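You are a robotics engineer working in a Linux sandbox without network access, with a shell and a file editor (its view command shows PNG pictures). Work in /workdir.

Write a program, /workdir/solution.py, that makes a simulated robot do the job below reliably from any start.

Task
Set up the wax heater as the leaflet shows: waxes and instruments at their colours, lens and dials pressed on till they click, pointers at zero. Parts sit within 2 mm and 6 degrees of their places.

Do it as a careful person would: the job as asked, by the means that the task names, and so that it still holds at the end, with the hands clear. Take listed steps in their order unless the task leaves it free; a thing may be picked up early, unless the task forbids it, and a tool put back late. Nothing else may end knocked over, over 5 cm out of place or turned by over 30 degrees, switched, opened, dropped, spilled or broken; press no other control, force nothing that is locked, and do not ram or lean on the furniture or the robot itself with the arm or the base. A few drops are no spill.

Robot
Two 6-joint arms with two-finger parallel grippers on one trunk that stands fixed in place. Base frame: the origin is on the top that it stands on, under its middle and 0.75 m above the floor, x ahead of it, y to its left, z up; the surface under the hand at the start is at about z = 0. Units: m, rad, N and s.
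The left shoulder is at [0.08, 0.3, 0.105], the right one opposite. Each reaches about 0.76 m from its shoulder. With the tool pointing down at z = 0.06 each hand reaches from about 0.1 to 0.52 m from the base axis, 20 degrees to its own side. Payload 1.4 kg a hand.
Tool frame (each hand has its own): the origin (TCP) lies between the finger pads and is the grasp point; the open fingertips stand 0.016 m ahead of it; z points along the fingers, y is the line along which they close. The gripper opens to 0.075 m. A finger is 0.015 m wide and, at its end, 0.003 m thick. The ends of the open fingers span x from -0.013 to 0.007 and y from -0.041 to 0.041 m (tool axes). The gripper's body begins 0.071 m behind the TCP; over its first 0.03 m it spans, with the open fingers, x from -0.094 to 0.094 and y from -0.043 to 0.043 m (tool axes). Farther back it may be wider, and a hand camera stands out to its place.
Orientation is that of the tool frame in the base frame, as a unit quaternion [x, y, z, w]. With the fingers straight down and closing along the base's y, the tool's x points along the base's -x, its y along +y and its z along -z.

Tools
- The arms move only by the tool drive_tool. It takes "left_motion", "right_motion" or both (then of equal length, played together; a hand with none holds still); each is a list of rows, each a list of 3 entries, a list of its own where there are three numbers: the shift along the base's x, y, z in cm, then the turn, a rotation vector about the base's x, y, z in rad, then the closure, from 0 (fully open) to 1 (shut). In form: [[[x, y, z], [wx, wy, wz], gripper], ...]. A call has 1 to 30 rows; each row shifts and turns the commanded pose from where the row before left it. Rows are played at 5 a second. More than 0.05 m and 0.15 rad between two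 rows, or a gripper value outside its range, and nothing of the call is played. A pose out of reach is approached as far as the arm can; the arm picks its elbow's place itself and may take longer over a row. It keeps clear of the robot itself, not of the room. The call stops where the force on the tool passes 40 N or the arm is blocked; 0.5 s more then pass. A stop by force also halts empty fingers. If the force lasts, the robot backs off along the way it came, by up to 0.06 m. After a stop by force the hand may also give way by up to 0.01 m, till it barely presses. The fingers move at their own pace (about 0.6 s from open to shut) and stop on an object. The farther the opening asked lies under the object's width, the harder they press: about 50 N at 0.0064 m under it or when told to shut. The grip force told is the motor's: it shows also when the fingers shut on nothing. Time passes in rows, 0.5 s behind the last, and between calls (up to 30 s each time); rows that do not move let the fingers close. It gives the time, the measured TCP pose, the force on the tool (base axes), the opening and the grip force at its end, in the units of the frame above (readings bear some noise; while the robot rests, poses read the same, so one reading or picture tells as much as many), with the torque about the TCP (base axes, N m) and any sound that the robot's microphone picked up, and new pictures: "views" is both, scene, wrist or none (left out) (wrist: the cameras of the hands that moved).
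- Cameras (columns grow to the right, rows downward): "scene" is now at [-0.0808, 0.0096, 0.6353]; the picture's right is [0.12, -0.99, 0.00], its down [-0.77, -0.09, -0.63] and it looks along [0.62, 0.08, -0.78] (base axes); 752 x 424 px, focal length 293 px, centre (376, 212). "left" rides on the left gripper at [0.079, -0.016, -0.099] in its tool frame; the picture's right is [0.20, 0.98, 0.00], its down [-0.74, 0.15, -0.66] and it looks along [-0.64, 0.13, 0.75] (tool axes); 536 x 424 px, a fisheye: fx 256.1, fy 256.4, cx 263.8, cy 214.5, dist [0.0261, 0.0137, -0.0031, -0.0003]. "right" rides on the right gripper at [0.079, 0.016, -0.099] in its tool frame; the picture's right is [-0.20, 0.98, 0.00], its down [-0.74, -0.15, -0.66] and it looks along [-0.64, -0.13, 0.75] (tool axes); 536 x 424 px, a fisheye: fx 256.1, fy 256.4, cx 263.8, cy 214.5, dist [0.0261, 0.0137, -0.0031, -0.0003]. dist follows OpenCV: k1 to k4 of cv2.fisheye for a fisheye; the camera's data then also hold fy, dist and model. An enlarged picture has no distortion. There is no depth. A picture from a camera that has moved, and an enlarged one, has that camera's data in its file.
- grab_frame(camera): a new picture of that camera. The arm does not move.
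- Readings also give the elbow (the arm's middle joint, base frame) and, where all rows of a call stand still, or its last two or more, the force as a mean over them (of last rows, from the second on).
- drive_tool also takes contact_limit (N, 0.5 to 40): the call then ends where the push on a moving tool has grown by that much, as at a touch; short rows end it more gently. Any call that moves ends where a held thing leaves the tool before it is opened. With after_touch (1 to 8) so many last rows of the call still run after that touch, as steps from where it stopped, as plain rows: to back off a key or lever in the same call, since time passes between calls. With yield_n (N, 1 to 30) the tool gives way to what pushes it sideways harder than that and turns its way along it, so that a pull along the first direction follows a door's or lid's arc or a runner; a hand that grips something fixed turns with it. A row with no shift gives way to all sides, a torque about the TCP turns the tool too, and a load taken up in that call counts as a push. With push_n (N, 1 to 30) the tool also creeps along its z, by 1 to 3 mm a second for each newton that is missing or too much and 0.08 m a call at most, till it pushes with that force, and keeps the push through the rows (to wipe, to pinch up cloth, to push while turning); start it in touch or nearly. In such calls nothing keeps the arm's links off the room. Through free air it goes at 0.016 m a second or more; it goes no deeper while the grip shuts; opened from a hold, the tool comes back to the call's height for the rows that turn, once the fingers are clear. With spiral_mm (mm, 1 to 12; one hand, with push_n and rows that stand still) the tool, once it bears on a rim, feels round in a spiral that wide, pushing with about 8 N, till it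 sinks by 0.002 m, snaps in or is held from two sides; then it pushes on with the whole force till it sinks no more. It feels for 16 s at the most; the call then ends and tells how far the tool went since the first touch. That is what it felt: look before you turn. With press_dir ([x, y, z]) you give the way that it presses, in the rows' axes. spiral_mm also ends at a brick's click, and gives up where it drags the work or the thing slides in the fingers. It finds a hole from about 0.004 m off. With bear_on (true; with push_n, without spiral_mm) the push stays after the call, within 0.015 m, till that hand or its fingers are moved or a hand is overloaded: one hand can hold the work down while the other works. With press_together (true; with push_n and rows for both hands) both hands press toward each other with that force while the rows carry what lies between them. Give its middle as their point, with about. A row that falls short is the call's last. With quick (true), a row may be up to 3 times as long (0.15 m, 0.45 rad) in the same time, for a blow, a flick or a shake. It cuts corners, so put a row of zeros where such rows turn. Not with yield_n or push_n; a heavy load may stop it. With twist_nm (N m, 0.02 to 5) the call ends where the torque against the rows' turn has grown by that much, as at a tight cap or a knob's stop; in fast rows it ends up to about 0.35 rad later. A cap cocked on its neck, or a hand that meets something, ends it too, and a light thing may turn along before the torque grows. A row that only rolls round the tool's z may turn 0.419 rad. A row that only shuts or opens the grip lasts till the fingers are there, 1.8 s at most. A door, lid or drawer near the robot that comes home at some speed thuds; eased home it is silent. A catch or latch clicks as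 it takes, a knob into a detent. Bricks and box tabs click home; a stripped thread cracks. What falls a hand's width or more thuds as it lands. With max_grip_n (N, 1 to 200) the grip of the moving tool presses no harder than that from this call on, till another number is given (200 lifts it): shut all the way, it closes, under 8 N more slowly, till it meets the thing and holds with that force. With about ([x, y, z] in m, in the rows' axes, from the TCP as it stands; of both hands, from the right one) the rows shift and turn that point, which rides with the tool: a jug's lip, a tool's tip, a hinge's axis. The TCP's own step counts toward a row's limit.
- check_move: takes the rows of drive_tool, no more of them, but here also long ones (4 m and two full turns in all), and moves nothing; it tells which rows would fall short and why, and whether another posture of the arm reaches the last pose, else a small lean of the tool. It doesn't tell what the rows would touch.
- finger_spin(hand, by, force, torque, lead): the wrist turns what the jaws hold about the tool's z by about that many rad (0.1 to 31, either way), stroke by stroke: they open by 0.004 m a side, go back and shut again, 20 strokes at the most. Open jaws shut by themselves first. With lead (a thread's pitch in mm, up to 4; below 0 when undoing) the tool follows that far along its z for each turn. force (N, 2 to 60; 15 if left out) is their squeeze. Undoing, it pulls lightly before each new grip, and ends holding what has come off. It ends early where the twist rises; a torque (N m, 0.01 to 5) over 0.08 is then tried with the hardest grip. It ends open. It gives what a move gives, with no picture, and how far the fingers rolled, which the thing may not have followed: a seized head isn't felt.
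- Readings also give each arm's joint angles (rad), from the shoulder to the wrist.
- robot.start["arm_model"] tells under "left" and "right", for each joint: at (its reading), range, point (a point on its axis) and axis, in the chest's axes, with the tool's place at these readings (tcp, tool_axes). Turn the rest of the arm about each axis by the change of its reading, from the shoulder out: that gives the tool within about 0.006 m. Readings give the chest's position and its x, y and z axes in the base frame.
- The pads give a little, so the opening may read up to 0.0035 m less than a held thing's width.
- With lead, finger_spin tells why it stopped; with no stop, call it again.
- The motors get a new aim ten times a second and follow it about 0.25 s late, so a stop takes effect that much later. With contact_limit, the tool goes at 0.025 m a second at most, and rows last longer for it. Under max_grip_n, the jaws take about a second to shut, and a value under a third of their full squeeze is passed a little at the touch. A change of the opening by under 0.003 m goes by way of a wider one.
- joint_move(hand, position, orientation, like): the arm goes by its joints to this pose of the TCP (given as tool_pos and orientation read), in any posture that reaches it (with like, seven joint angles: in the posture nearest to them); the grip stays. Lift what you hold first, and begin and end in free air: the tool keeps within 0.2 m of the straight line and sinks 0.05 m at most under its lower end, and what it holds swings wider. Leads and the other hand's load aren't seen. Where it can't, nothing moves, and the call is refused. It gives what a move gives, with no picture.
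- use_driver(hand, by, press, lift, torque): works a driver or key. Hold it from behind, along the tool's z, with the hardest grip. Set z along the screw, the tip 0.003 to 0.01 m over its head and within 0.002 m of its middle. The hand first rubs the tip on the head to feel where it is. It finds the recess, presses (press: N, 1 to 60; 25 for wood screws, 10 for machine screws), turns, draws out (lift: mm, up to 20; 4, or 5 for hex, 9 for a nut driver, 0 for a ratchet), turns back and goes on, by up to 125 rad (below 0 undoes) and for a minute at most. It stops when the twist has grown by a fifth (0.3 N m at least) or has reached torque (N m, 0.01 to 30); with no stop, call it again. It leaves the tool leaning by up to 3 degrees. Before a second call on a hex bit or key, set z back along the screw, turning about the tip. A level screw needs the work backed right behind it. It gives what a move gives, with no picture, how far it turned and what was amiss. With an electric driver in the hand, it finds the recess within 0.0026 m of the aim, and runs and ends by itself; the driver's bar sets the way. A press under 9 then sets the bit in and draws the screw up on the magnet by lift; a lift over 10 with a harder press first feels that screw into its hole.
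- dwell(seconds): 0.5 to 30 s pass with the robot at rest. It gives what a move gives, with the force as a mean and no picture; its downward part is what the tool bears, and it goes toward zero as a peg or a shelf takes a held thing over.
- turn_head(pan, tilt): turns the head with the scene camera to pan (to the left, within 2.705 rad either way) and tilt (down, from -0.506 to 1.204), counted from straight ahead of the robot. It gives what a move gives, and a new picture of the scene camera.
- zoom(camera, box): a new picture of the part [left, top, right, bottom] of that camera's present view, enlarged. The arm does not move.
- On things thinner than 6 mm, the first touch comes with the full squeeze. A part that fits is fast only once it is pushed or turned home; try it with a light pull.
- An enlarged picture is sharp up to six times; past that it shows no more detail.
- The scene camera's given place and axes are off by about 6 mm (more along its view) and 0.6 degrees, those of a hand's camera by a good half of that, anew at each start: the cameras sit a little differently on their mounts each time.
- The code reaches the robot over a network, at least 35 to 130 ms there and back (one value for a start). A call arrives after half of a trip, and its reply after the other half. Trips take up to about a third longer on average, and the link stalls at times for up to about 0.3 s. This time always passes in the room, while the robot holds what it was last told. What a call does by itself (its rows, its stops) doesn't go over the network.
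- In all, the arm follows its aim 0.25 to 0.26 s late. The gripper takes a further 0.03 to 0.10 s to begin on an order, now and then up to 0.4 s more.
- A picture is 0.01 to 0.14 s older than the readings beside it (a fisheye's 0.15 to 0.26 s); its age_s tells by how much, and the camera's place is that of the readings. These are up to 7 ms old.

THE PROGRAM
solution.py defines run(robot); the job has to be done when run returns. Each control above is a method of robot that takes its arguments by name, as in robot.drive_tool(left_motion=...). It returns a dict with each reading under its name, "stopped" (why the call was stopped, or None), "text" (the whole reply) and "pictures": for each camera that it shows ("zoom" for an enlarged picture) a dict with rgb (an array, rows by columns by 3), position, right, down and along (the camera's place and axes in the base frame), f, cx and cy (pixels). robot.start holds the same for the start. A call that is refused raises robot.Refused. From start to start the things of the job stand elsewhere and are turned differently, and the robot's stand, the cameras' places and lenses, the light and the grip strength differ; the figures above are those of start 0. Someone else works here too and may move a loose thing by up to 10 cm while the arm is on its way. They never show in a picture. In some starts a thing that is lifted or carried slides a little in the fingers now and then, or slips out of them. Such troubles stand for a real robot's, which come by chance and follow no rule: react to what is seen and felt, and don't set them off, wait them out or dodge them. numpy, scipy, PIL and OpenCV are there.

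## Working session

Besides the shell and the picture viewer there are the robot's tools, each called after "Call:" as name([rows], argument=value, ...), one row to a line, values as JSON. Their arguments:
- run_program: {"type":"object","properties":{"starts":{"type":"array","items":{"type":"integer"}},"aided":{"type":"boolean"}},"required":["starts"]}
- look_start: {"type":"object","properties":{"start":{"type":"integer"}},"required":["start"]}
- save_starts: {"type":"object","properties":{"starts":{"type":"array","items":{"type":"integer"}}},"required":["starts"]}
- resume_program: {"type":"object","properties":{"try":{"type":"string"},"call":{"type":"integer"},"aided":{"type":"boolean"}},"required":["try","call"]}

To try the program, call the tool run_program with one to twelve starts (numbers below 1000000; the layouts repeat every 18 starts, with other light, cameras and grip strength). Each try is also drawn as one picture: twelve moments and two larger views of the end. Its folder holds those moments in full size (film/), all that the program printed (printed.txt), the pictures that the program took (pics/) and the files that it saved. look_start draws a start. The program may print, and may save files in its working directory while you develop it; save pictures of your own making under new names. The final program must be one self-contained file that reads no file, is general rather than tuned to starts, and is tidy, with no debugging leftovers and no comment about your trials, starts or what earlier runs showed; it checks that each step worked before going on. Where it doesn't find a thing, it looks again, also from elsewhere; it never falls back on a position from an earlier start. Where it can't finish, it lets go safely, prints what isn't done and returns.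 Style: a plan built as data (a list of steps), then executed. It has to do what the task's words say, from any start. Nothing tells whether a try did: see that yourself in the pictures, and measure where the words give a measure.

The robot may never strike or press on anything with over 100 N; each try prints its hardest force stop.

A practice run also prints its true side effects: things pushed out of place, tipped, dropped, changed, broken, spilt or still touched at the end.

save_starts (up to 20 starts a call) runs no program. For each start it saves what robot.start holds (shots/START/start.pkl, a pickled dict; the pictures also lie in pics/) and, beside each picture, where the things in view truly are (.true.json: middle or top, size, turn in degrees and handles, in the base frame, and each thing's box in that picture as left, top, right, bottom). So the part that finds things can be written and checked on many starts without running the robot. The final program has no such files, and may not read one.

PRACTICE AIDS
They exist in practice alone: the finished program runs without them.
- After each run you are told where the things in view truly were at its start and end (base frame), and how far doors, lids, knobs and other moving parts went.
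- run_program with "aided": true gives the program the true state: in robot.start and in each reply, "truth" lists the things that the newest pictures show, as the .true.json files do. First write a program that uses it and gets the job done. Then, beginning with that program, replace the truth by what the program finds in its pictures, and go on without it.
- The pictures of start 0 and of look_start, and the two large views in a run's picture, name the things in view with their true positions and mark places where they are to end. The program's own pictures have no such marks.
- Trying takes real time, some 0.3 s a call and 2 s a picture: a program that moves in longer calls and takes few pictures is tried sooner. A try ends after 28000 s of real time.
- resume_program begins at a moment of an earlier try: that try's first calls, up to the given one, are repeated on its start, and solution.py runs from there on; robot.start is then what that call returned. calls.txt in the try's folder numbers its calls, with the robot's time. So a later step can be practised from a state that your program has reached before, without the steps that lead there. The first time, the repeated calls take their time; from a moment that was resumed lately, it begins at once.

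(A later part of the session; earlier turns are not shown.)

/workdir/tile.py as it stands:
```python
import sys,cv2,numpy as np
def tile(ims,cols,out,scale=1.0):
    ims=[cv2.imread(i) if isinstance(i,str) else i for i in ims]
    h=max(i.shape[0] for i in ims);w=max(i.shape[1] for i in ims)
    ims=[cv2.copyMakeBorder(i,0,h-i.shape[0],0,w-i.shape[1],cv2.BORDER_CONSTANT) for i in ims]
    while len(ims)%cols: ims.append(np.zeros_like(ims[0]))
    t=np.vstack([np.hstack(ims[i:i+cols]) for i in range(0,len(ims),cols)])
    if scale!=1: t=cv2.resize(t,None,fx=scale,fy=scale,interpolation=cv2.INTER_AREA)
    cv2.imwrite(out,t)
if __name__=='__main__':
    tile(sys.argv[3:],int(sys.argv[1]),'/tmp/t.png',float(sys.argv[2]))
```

```bash
cd /workdir; d=$(ls -d runs/* | tail -1); echo $d; grep -v "^{" $d/out.txt; grep -E "lens|dial" $d/out.txt | head -3; ls $d/pics | grep png | tr '\n' ' '
```

```text
runs/006_start3
left 0.7760843086283803 [-0.005   0.0139 -0.0167  0.0177  0.0682  0.0175] [ 3.0238 -2.3937  0.7951 -1.8681  2.2524  1.5802] [ 0.0009 -0.0012  0.0006 -0.0006 -0.0005  0.0001]
left 0.925077227164296 [ 0.0018 -0.0052  0.0039 -0.0111 -0.0078  0.0038] [ 2.6527 -2.3974  1.5594 -2.1342  1.9364  1.0905] [ 0.0004 -0.0016 -0.0007 -0.0038 -0.0041  0.0003]
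left 0.8930453468022105 [-0.0037 -0.0037  0.0008 -0.0035  0.0138 -0.001 ] [ 2.2424 -2.2835  1.669  -2.7701  1.8713  0.6444] [ 0.0024 -0.0031 -0.0025 -0.0059  0.0008  0.0008]
left 0.7472167223908806 [ 0.0001 -0.0004 -0.005  -0.0018  0.006  -0.0029] [ 2.2074 -2.0397  1.2592 -2.5349  1.9218  0.6176] [ 0.003  -0.0036 -0.003  -0.006  -0.0008  0.001 ]
right 0.7248832449372931 [ 0.0107  0.0278  0.0174  0.0672 -0.0681 -0.0068] [-2.3282  2.2873 -1.8491  4.962  -0.0953 -2.7132] [-0.0012 -0.0011 -0.0018 -0.0002  0.0007 -0.0001]
right 0.8327728529273043 [ 0.004   0.0026  0.0019  0.0085 -0.0094 -0.0076] [-2.2961  2.3192 -1.4265  4.8812  0.0868 -2.8376] [-0.0015 -0.0008 -0.0034 -0.0043 -0.0002 -0.0003]
right 0.8673720957445408 [ 0.0024 -0.0071  0.0005 -0.0072  0.0014 -0.0082] [-1.9864  2.9797 -2.307   4.8187  0.2231 -2.6369] [ 0.002  -0.0005 -0.0043 -0.0073  0.0026 -0.0002]
right 0.7526782788099096 [ 0.0002 -0.0007  0.0066 -0.0024 -0.0042 -0.0084] [-1.9513  2.6317 -1.7117  4.4848  0.1677 -2.6541] [ 0.0011 -0.001  -0.0038 -0.0072  0.0039 -0.0001]
open 0 0.075
open 0.35 0.049
open 0.65 0.026
open 1.0 0.0
side 33
side 35
side 37
side 39
clear pot lid 49 0.038 17.3 [-0.      0.0009 -0.0015  0.0009  0.0027 -0.0006]
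shown 53
blue wax plug 73 0.0257 17.8 [-0.0002  0.     -0.0006  0.0009  0.0006  0.0018]
shown 77
steel wax pot 101 0.0065 40.1 [-0.0008 -0.0001  0.0005 -0.0012  0.0019 -0.0052]
shown 105
dial 127 0.0205 16.9 [ 0.0051  0.0006  0.0029  0.003  -0.0239  0.0017]
shown 131
orange waxing 149 0.008 40.4 [ 0.001  -0.0057 -0.002  -0.0216 -0.0011 -0.002 ]
shown 153
stand 173 0.0217 17.5 [-0.0005 -0.0002 -0.0019 -0.0002  0.0021  0.0007]
shown 177
{'name': 'heater dial', 'centre': [0.246, -0.213, 0.016], 'size': [0.026, 0.026, 0.016], 'yaw': -23.0, 'tilt': 0, 'foot_top_z': [0.008, 0.025]}
dial 127 0.0205 16.9 [ 0.0051  0.0006  0.0029  0.003  -0.0239  0.0017]
000_left.png 000_right.png 000_scene.png 003_zoom.png 006_zoom.png 008_zoom.png 010_zoom.png 014_zoom.png 016_zoom.png 019_zoom.png 021_zoom.png 023_scene.png 024_zoom.png 025_zoom.png 026_zoom.png 028_zoom.png 030_zoom.png 032_zoom.png 035_zoom.png 037_zoom.png 039_zoom.png 042_zoom.png 044_zoom.png 048_zoom.png 051_zoom.png 054_zoom.png 058_zoom.png 061_zoom.png 075_zoom.png 080_zoom.png 084_zoom.png 088_zoom.png 091_zoom.png 104_zoom.png 111_zoom.png 118_zoom.png 122_zoom.png 124_zoom.png 139_zoom.png 142_zoom.png 149_zoom.png 152_zoom.png 155_zoom.png 164_zoom.png 170_zoom.png 174_zoom.png 177_zoom.png 180_zoom.png 191_zoom.png 197_zoom.png 200_zoom.png 204_zoom.png 206_zoom.png 215_zoom.png 217_zoom.png 
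```

```bash
cd /workdir/runs/006_start3/pics; cat > /workdir/lab.py <<'EOF'
import sys,cv2,glob,numpy as np
sys.path.insert(0,'/workdir')
from tile import tile
ims=[]
for n in sys.argv[3:]:
    f=glob.glob('%03d_*.png'%int(n))[0] if n.isdigit() else n
    im=cv2.imread(f)
    if im.shape[1]==752 and 'zoom' in f and len(sys.argv)>3 and sys.argv[2].endswith('c'): im=cv2.resize(im[:,164:588],(536,536))
    cv2.putText(im,n[-18:],(5,30),0,1,(0,0,255),2); ims.append(im)
tile(ims,int(sys.argv[1]),'/tmp/t.png',float(sys.argv[2].rstrip('c')))
EOF
python3 /workdir/lab.py 5 0.62c 48 54 58 61 88 91 104 118 122 124 139 149 152 155 164 174 177 180 204 206
```

```text
(no output)
```

View /tmp/t.png

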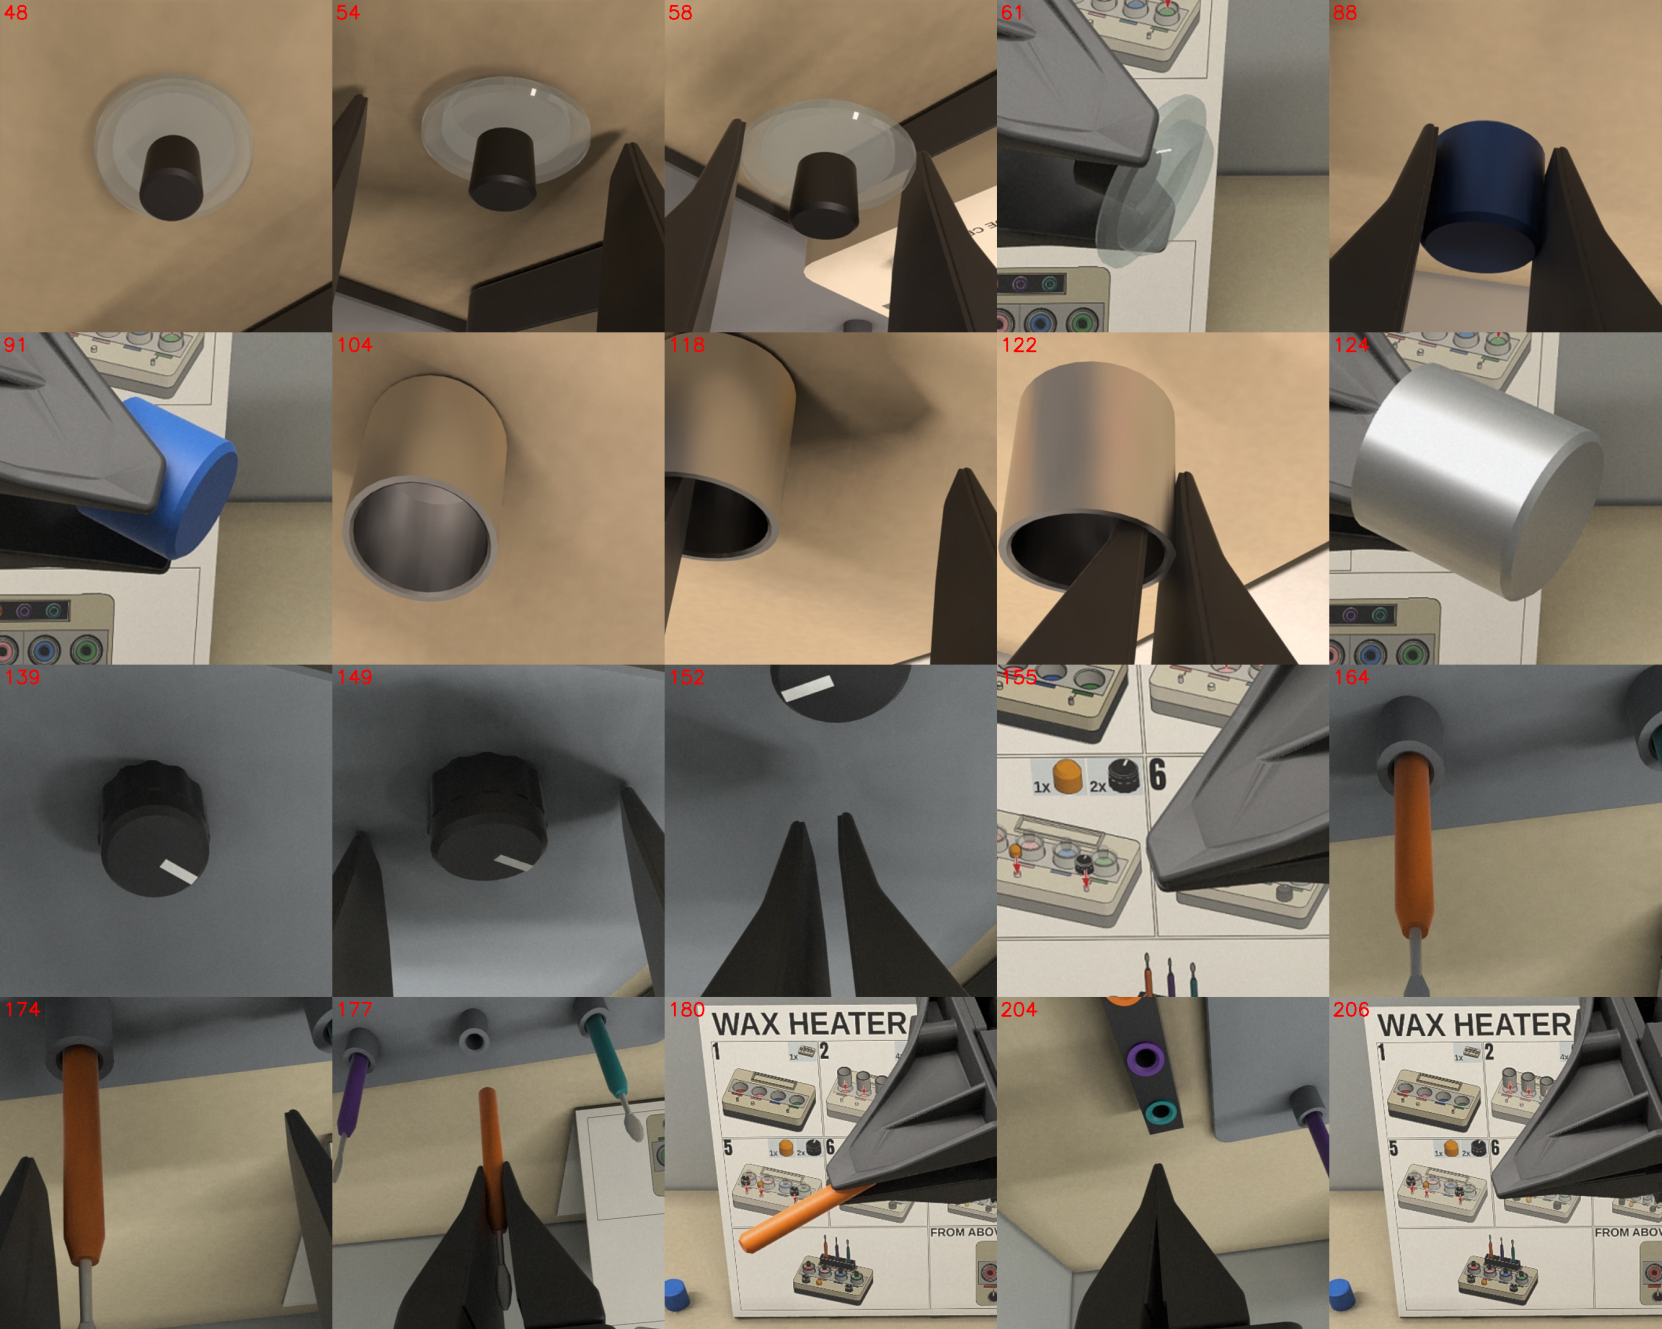

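```bash
cd /workdir; ls; wc -l src/*.py
```

```text
lab.py
lib.py
load.py
mk.sh
mock.py
pics
runs
shots
solution.py
src
start0
tile.py
  158 src/arm.py
   46 src/cam.py
   22 src/dev.py
   31 src/e1.py
   57 src/e2.py
   79 src/e3.py
  140 src/fit.py
   51 src/heater.py
   82 src/kin.py
  666 total
```

```bash
cd /workdir; cat src/kin.py src/cam.py src/fit.py src/heater.py
```

```text
import numpy as np
import cv2
from scipy.spatial.transform import Rotation

# ---------------------------------------------------------------- geometry
X, Y, Z = np.eye(3)
DOWN = np.diag([-1.0, 1.0, -1.0])
SIDE = {'left': 1.0, 'right': -1.0}
LOW = np.array([-2.583, -1.536, 0.035, -1.536, 0.035, -2.059])
HIGH = np.array([3.019, 2.059, 3.054, 1.536, 3.107, 2.059])
SHOULDER_R, SHOULDER_Z, UPPER, FORE, WRIST = 0.02, 0.105, 0.264, (0.245, 0.06), 0.074
TOOL = np.array([0.044, 0.0, 0.1663])


def rot(v):
    return cv2.Rodrigues(np.asarray(v, float))[0]


def rotvec(R):
    return Rotation.from_matrix(R).as_rotvec()


def unit(v):
    return np.asarray(v, float) / np.linalg.norm(v)


def wrap(a):
    return (a + np.pi) % (2 * np.pi) - np.pi


def foot(hand):
    return np.array([0.06, 0.3 * SIDE[hand], 0.0])


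def tool_axes(yaw, tilt):
    """Fingers down, leaning by tilt toward the heading yaw; they close level, across that heading."""
    return rot(Z * yaw) @ rot(-Y * tilt) @ DOWN


def chain(hand, q):
    """Shoulder, elbow, wrist, wrist centre, TCP and tool axes for six joint angles."""
    s = SIDE[hand]
    R = rot(-s * Z * q[0])
    shoulder = foot(hand) + R @ [SHOULDER_R, 0, SHOULDER_Z]
    R = R @ rot(Y * q[1])
    elbow = shoulder + R[:, 2] * UPPER
    R = R @ rot(Y * (q[2] - np.pi / 2))
    wrist = elbow + R @ [FORE[0], 0, FORE[1]]
    R = R @ rot(Y * (q[3] - np.pi / 2))
    centre = wrist - R[:, 2] * WRIST
    R = R @ rot(s * X * (q[4] - np.pi / 2)) @ rot(s * Z * q[5]) @ DOWN
    return shoulder, elbow, wrist, centre, centre + R @ TOOL, R


def fk(hand, q):
    return chain(hand, q)[4:]


def ik(hand, p, R):
    """Joint angles of the elbow-up posture, or None out of reach."""
    s = SIDE[hand]
    w = p - R @ TOOL - foot(hand)
    az = np.arctan2(w[1], w[0])
    L = rot(-Z * az) @ R @ DOWN
    pitch = np.arctan2(L[0, 2], L[2, 2])
    L = rot(-Y * pitch) @ L
    roll = np.arctan2(-L[1, 2], L[2, 2])
    spin = np.arctan2(-L[0, 1], L[0, 0])
    r = np.hypot(w[0], w[1]) - SHOULDER_R + WRIST * np.sin(pitch)
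    h = w[2] - SHOULDER_Z + WRIST * np.cos(pitch)
    fore = np.hypot(*FORE)
    c = (r * r + h * h - UPPER ** 2 - fore ** 2) / (2 * UPPER * fore)
    if abs(c) > 1:
        return None
    bend = np.arccos(c)
    q1 = np.arctan2(r, h) - np.arctan2(fore * np.sin(bend), UPPER + fore * c)
    q2 = bend + np.arctan2(FORE[1], FORE[0])
    return np.array([-s * az, q1, q2, pitch + np.pi - q1 - q2, s * roll + np.pi / 2, s * spin])


def joint_margin(q):
    return -1.0 if q is None else float(min((q - LOW).min(), (HIGH - q).min()))


# ---------------------------------------------------------------- cameras
class View:
    """A picture with its camera: axes R (columns right, down, along) and place p."""

    def __init__(self, pic):
        self.rgb = np.ascontiguousarray(pic['rgb'][:, :, :3]) if 'rgb' in pic else None
        self.p = np.array(pic['position'], float)
        u, _, vt = np.linalg.svd(np.array([pic['right'], pic['down'], pic['along']], float).T)
        self.R = u @ vt
        self.f = np.array([pic['f'], pic.get('fy') or pic['f']], float)
        self.c = np.array([pic['cx'], pic['cy']], float) - 0.5
        self.dist = np.array(pic['dist'], float) if pic.get('model') == 'fisheye' else None

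    def bend(self, theta):
        t2 = theta * theta
        k = self.dist
        return theta * (1 + t2 * (k[0] + t2 * (k[1] + t2 * (k[2] + t2 * k[3]))))

    def pixels(self, local):
        """Pixels of points given in the camera's own axes."""
        if self.dist is None:
            return local[..., :2] / np.maximum(local[..., 2:], 1e-4) * self.f + self.c
        r = np.hypot(local[..., 0], local[..., 1]) + 1e-12
        scale = self.bend(np.arctan2(r, local[..., 2])) / r
        return local[..., :2] * scale[..., None] * self.f + self.c

    def project(self, points):
        return self.pixels((np.asarray(points, float) - self.p) @ self.R)

    def rays(self, px):
        xy = (np.asarray(px, float) - self.c) / self.f
        if self.dist is None:
            local = np.concatenate([xy, np.ones_like(xy[..., :1])], -1)
        else:
            r = np.linalg.norm(xy, axis=-1, keepdims=True) + 1e-12
            theta = r.copy()
            for _ in range(6):
                theta = theta * r / self.bend(theta)
            local = np.concatenate([xy / r * np.sin(theta), np.cos(theta)], -1)
        return local / np.linalg.norm(local, axis=-1, keepdims=True) @ self.R.T

    def on_level(self, px, z):
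        d = self.rays(px)
        return self.p + d * ((z - self.p[2]) / np.minimum(d[..., 2:], -1e-3))


# ---------------------------------------------------------------- fitting outlines to pictures
class Pose:
    def __init__(self, p, R=np.eye(3)):
        self.p, self.R = np.array(p, float), np.array(R, float)

    def __matmul__(self, other):
        if isinstance(other, Pose):
            return Pose(self.R @ other.p + self.p, self.R @ other.R)
        return np.asarray(other, float) @ self.R.T + self.p

    @property
    def inv(self):
        return Pose(-self.R.T @ self.p, self.R.T)

    @property
    def up(self):
        return self.R[:, 2]

    def moved(self, shift, turn=(0, 0, 0)):
        return Pose(self.p + shift, rot(turn) @ self.R)

    def minus(self, other):
        return np.concatenate([self.p - other.p, rotvec(self.R @ other.R.T)])


def segment(a, b, step, tag):
    """Edge samples: rows of point, tangent and tag. Seen from outside, the marked side lies to the left."""
    a, b = np.array(a, float), np.array(b, float)
    n = max(2, int(np.linalg.norm(b - a) / step))
    points = a + (b - a) * ((np.arange(n) + 0.5) / n)[:, None]
    return np.column_stack([points, np.tile(unit(b - a), (n, 1)), np.full(n, tag)])


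def arc(centre, radius, n, tag, start=0.0, end=2 * np.pi):
    a = start + (end - start) * (np.arange(n) + 0.5) / n
    c, s, o = np.cos(a), np.sin(a), np.zeros(n)
    way = np.sign(end - start)
    return np.column_stack([np.column_stack([c, s, o]) * radius + centre, -s * way, c * way, o, np.full(n, tag)])


def rectangle(x0, x1, y0, y1, z, step, tag):
    c = [(x0, y0, z), (x1, y0, z), (x1, y1, z), (x0, y1, z)]
    return np.vstack([segment(c[i], c[(i + 1) % 4], step, tag) for i in range(4)])


def sample(image, px):
    px = px.astype(np.float32)
    return cv2.remap(image, px[..., 0], px[..., 1], cv2.INTER_LINEAR, borderMode=cv2.BORDER_REPLICATE)


def spread(shift, turn):
    """Information matrix of a pose that is known to within these shifts and turns."""
    return np.diag(1.0 / np.concatenate([np.broadcast_to(shift, 3), np.broadcast_to(turn, 3)]) ** 2)


class Fit:
    """Moves a shape till its edges lie on the picture's edges."""

    def __init__(self, view, shape, hidden=None):
        self.view, self.shape, self.hidden = view, shape, hidden
        self.blurred = {}

    def image(self, step):
        if step not in self.blurred:
            image = self.shape.channels(self.view)
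            self.blurred[step] = cv2.GaussianBlur(image, (0, 0), 0.7 * step)
        return self.blurred[step]

    def lay(self, pose):
        """The visible edge samples: points, pixels, normals (toward the marked side) and tags."""
        view = self.view
        edges = self.shape.edges(pose.inv @ view.p)
        P = pose @ edges[:, :3]
        u = view.project(P)
        t = view.project(P + edges[:, 3:6] @ pose.R.T * 1e-4) - u
        t /= np.linalg.norm(t, axis=1, keepdims=True) + 1e-12
        h, w = view.rgb.shape[:2]
        ok = (u[:, 0] > 3) & (u[:, 0] < w - 4) & (u[:, 1] > 3) & (u[:, 1] < h - 4) & ((P - view.p) @ view.R[:, 2] > 0.01)
        if self.hidden is not None and ok.any():
            ok[ok] = ~self.hidden(P[ok], u[ok])
        return P[ok], u[ok], np.column_stack([t[:, 1], -t[:, 0]])[ok], edges[ok, 6].astype(int)

    def strength(self, u, n, tags, half, step):
        s = np.arange(-half - 1, half + 2) * step
        line = sample(self.image(step), u[:, None] + n[:, None] * s[None, :, None]).reshape(len(u), len(s), -1)
        return s[1:-1], self.shape.contrast(line[:, 2:], line[:, :-2], tags)

    def run(self, pose, info, reach, prior=None, rounds=2):
        """Refines pose, searching reach pixels around the edges; returns self with pose, info, score and count."""
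        prior = prior or pose
        self.pose, self.info, self.score, self.count = pose, info, 0.0, 0
        stages = [reach]
        while stages[-1] > 3.1:
            stages.append(max(3.0, stages[-1] * 0.55))
        for reach in stages + stages[-1:] * (rounds - 1):
            P, u, n, tags = self.lay(pose)
            if len(P) < 8:
                return self
            step = 1 if reach <= 9 else 2 if reach <= 20 else 4
            s, g = self.strength(u, n, tags, int(np.ceil(reach / step)) + 1, step)
            left, mid, right = g[:, :-2], g[:, 1:-1], g[:, 2:]
            peak = np.where((mid >= left) & (mid > right), np.tanh(np.maximum(mid, 0)) ** 2, 0)
            where = s[1:-1] + step * np.clip(0.5 * (left - right) / np.minimum(left - 2 * mid + right, -1e-9), -0.5, 0.5)
            slope = np.stack([((self.view.project(P + e * 1e-5) - u) * n).sum(1) for e in np.eye(3)], 1) * 1e5
            J = np.hstack([slope, np.cross(P - pose.p, slope)])
            off = pose.minus(prior)
            d = np.zeros(6)
            for width in np.geomspace(reach * 0.6, max(0.6, reach * 0.2), 6):
                miss = where - (J @ d)[:, None]
                like = peak * np.exp(-0.5 * (miss / width) ** 2)
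                like /= like.sum(1, keepdims=True) + 0.08
                weight = like.sum(1) * min(1.0, 60.0 / len(P)) / (0.6 * width) ** 2
                goal = (like * where).sum(1) / (like.sum(1) + 1e-9)
                H = J.T @ (J * weight[:, None])
                d = np.linalg.solve(H + info, J.T @ (weight * goal) - info @ off)
            pose = pose.moved(d[:3], d[3:])
        miss = where - (J @ d)[:, None]
        self.support = (peak * np.exp(-0.5 * (miss / 1.0) ** 2)).max(1)
        self.miss, self.tags, self.points, self.slope = goal - J @ d, tags, P, slope
        self.pose, self.info, self.score, self.count = pose, H, float(self.support.mean()), len(P)
        return self

    def search(self, pose, reach, step=2):
        """Shifts pose across the line of sight to where its outline meets the most edges."""
        P, u, n, tags = self.lay(pose)
        if len(P) < 8:
            return pose
        keep = slice(None, None, len(P) // 150 + 1)
        u, n, tags = u[keep], n[keep], tags[keep]
        g = np.arange(-reach, reach + 1, step)
        shifts = np.stack(np.meshgrid(g, g), -1).reshape(-1, 2)
        image, at = self.image(step), u[:, None] + shifts[None]
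        a, b = (sample(image, at + n[:, None] * k * step).reshape(len(u), len(shifts), -1) for k in (1, -1))
        total = np.tanh(np.maximum(self.shape.contrast(a, b, tags), 0)).mean(0)
        best = shifts[np.argmax(total * (1 - 0.15 * (shifts ** 2).sum(1) / reach ** 2))]
        mid = P.mean(0)
        turn = np.cross(unit(mid - self.view.p), self.view.rays(self.view.project(mid) + best))
        return Pose(self.view.p + rot(turn) @ (pose.p - self.view.p), rot(turn) @ pose.R)


# ---------------------------------------------------------------- the heater
DECK = 0.046
WAXES = ('red', 'pink', 'blue', 'green')
WELL_X, WELL_Y = (-0.078, -0.026, 0.026, 0.078), 0.002


class HeaterShape:
    """The marks on the heater's deck. Its axes: x toward the green well, y toward the stand."""
    CREAM, GREY = (215, 208, 185), (135, 137, 135)
    BARS = ((205, 72, 65), (232, 142, 160), (58, 105, 180), (65, 138, 72))
    WELLS = ((120, 35, 32), (145, 72, 90), (25, 55, 112), (35, 85, 42))

    def __init__(self):
        rows = [rectangle(-0.10385, 0.10385, -0.0239, 0.0278, DECK, 0.004, 0)]
        steps = [np.subtract(self.GREY, self.CREAM)]
        for x, bar in zip(WELL_X, self.BARS):
            rows.append(rectangle(x - 0.014, x + 0.014, -0.031, -0.026, DECK, 0.002, len(steps)))
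            steps.append(np.subtract(bar, self.CREAM))
        for x, well in zip(WELL_X, self.WELLS):
            rows.append(arc((x, WELL_Y, DECK - 0.0019), 0.0186, 32, len(steps)))
            steps.append(np.subtract(well, self.GREY))
        for x in (-0.07, 0.07):
            rows.append(rectangle(x - 0.00075, x + 0.00075, -0.0389, -0.0329, DECK, 0.002, len(steps)))
        steps.append(-np.array(self.CREAM) * 0.7)
        rim = [((-0.098, -0.072), (0.098, -0.072)), ((0.11, -0.06), (0.11, 0.06)),
               ((0.098, 0.072), (-0.098, 0.072)), ((-0.11, 0.06), (-0.11, -0.06))]
        rows += [segment((*a, DECK), (*b, DECK), 0.005, len(steps)) for a, b in rim]
        steps.append(np.array([50, 55, 65]))
        self.rows, self.steps = np.vstack(rows), np.array(steps, float)
        self.open_wells = [True] * 4

    def edges(self, eye):
        rows, tag = self.rows, self.rows[:, 6].astype(int)
        out = np.column_stack([rows[:, 4], -rows[:, 3]])
        sight = eye - rows[:, :3]
        behind_lip = (out * sight[:, :2]).sum(1) > 0.7 * sight[:, 2]
        well = (tag >= 5) & (tag < 9)
        return rows[~(well & (behind_lip | ~np.array(self.open_wells)[(tag - 5) % 4]))]

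    def channels(self, view):
        return view.rgb.astype(np.float32)

    def contrast(self, inner, outer, tags):
        step = self.steps[tags][:, None]
        size = np.linalg.norm(step, axis=2)
        d = (inner - outer) / ((inner + outer).mean(2, keepdims=True) / 340 + 0.15)
        along = (d * step).sum(2) / size
        across = np.sqrt(np.maximum((d * d).sum(2) - along ** 2, 0))
        return (along - 0.7 * across) / (0.16 * size)
```

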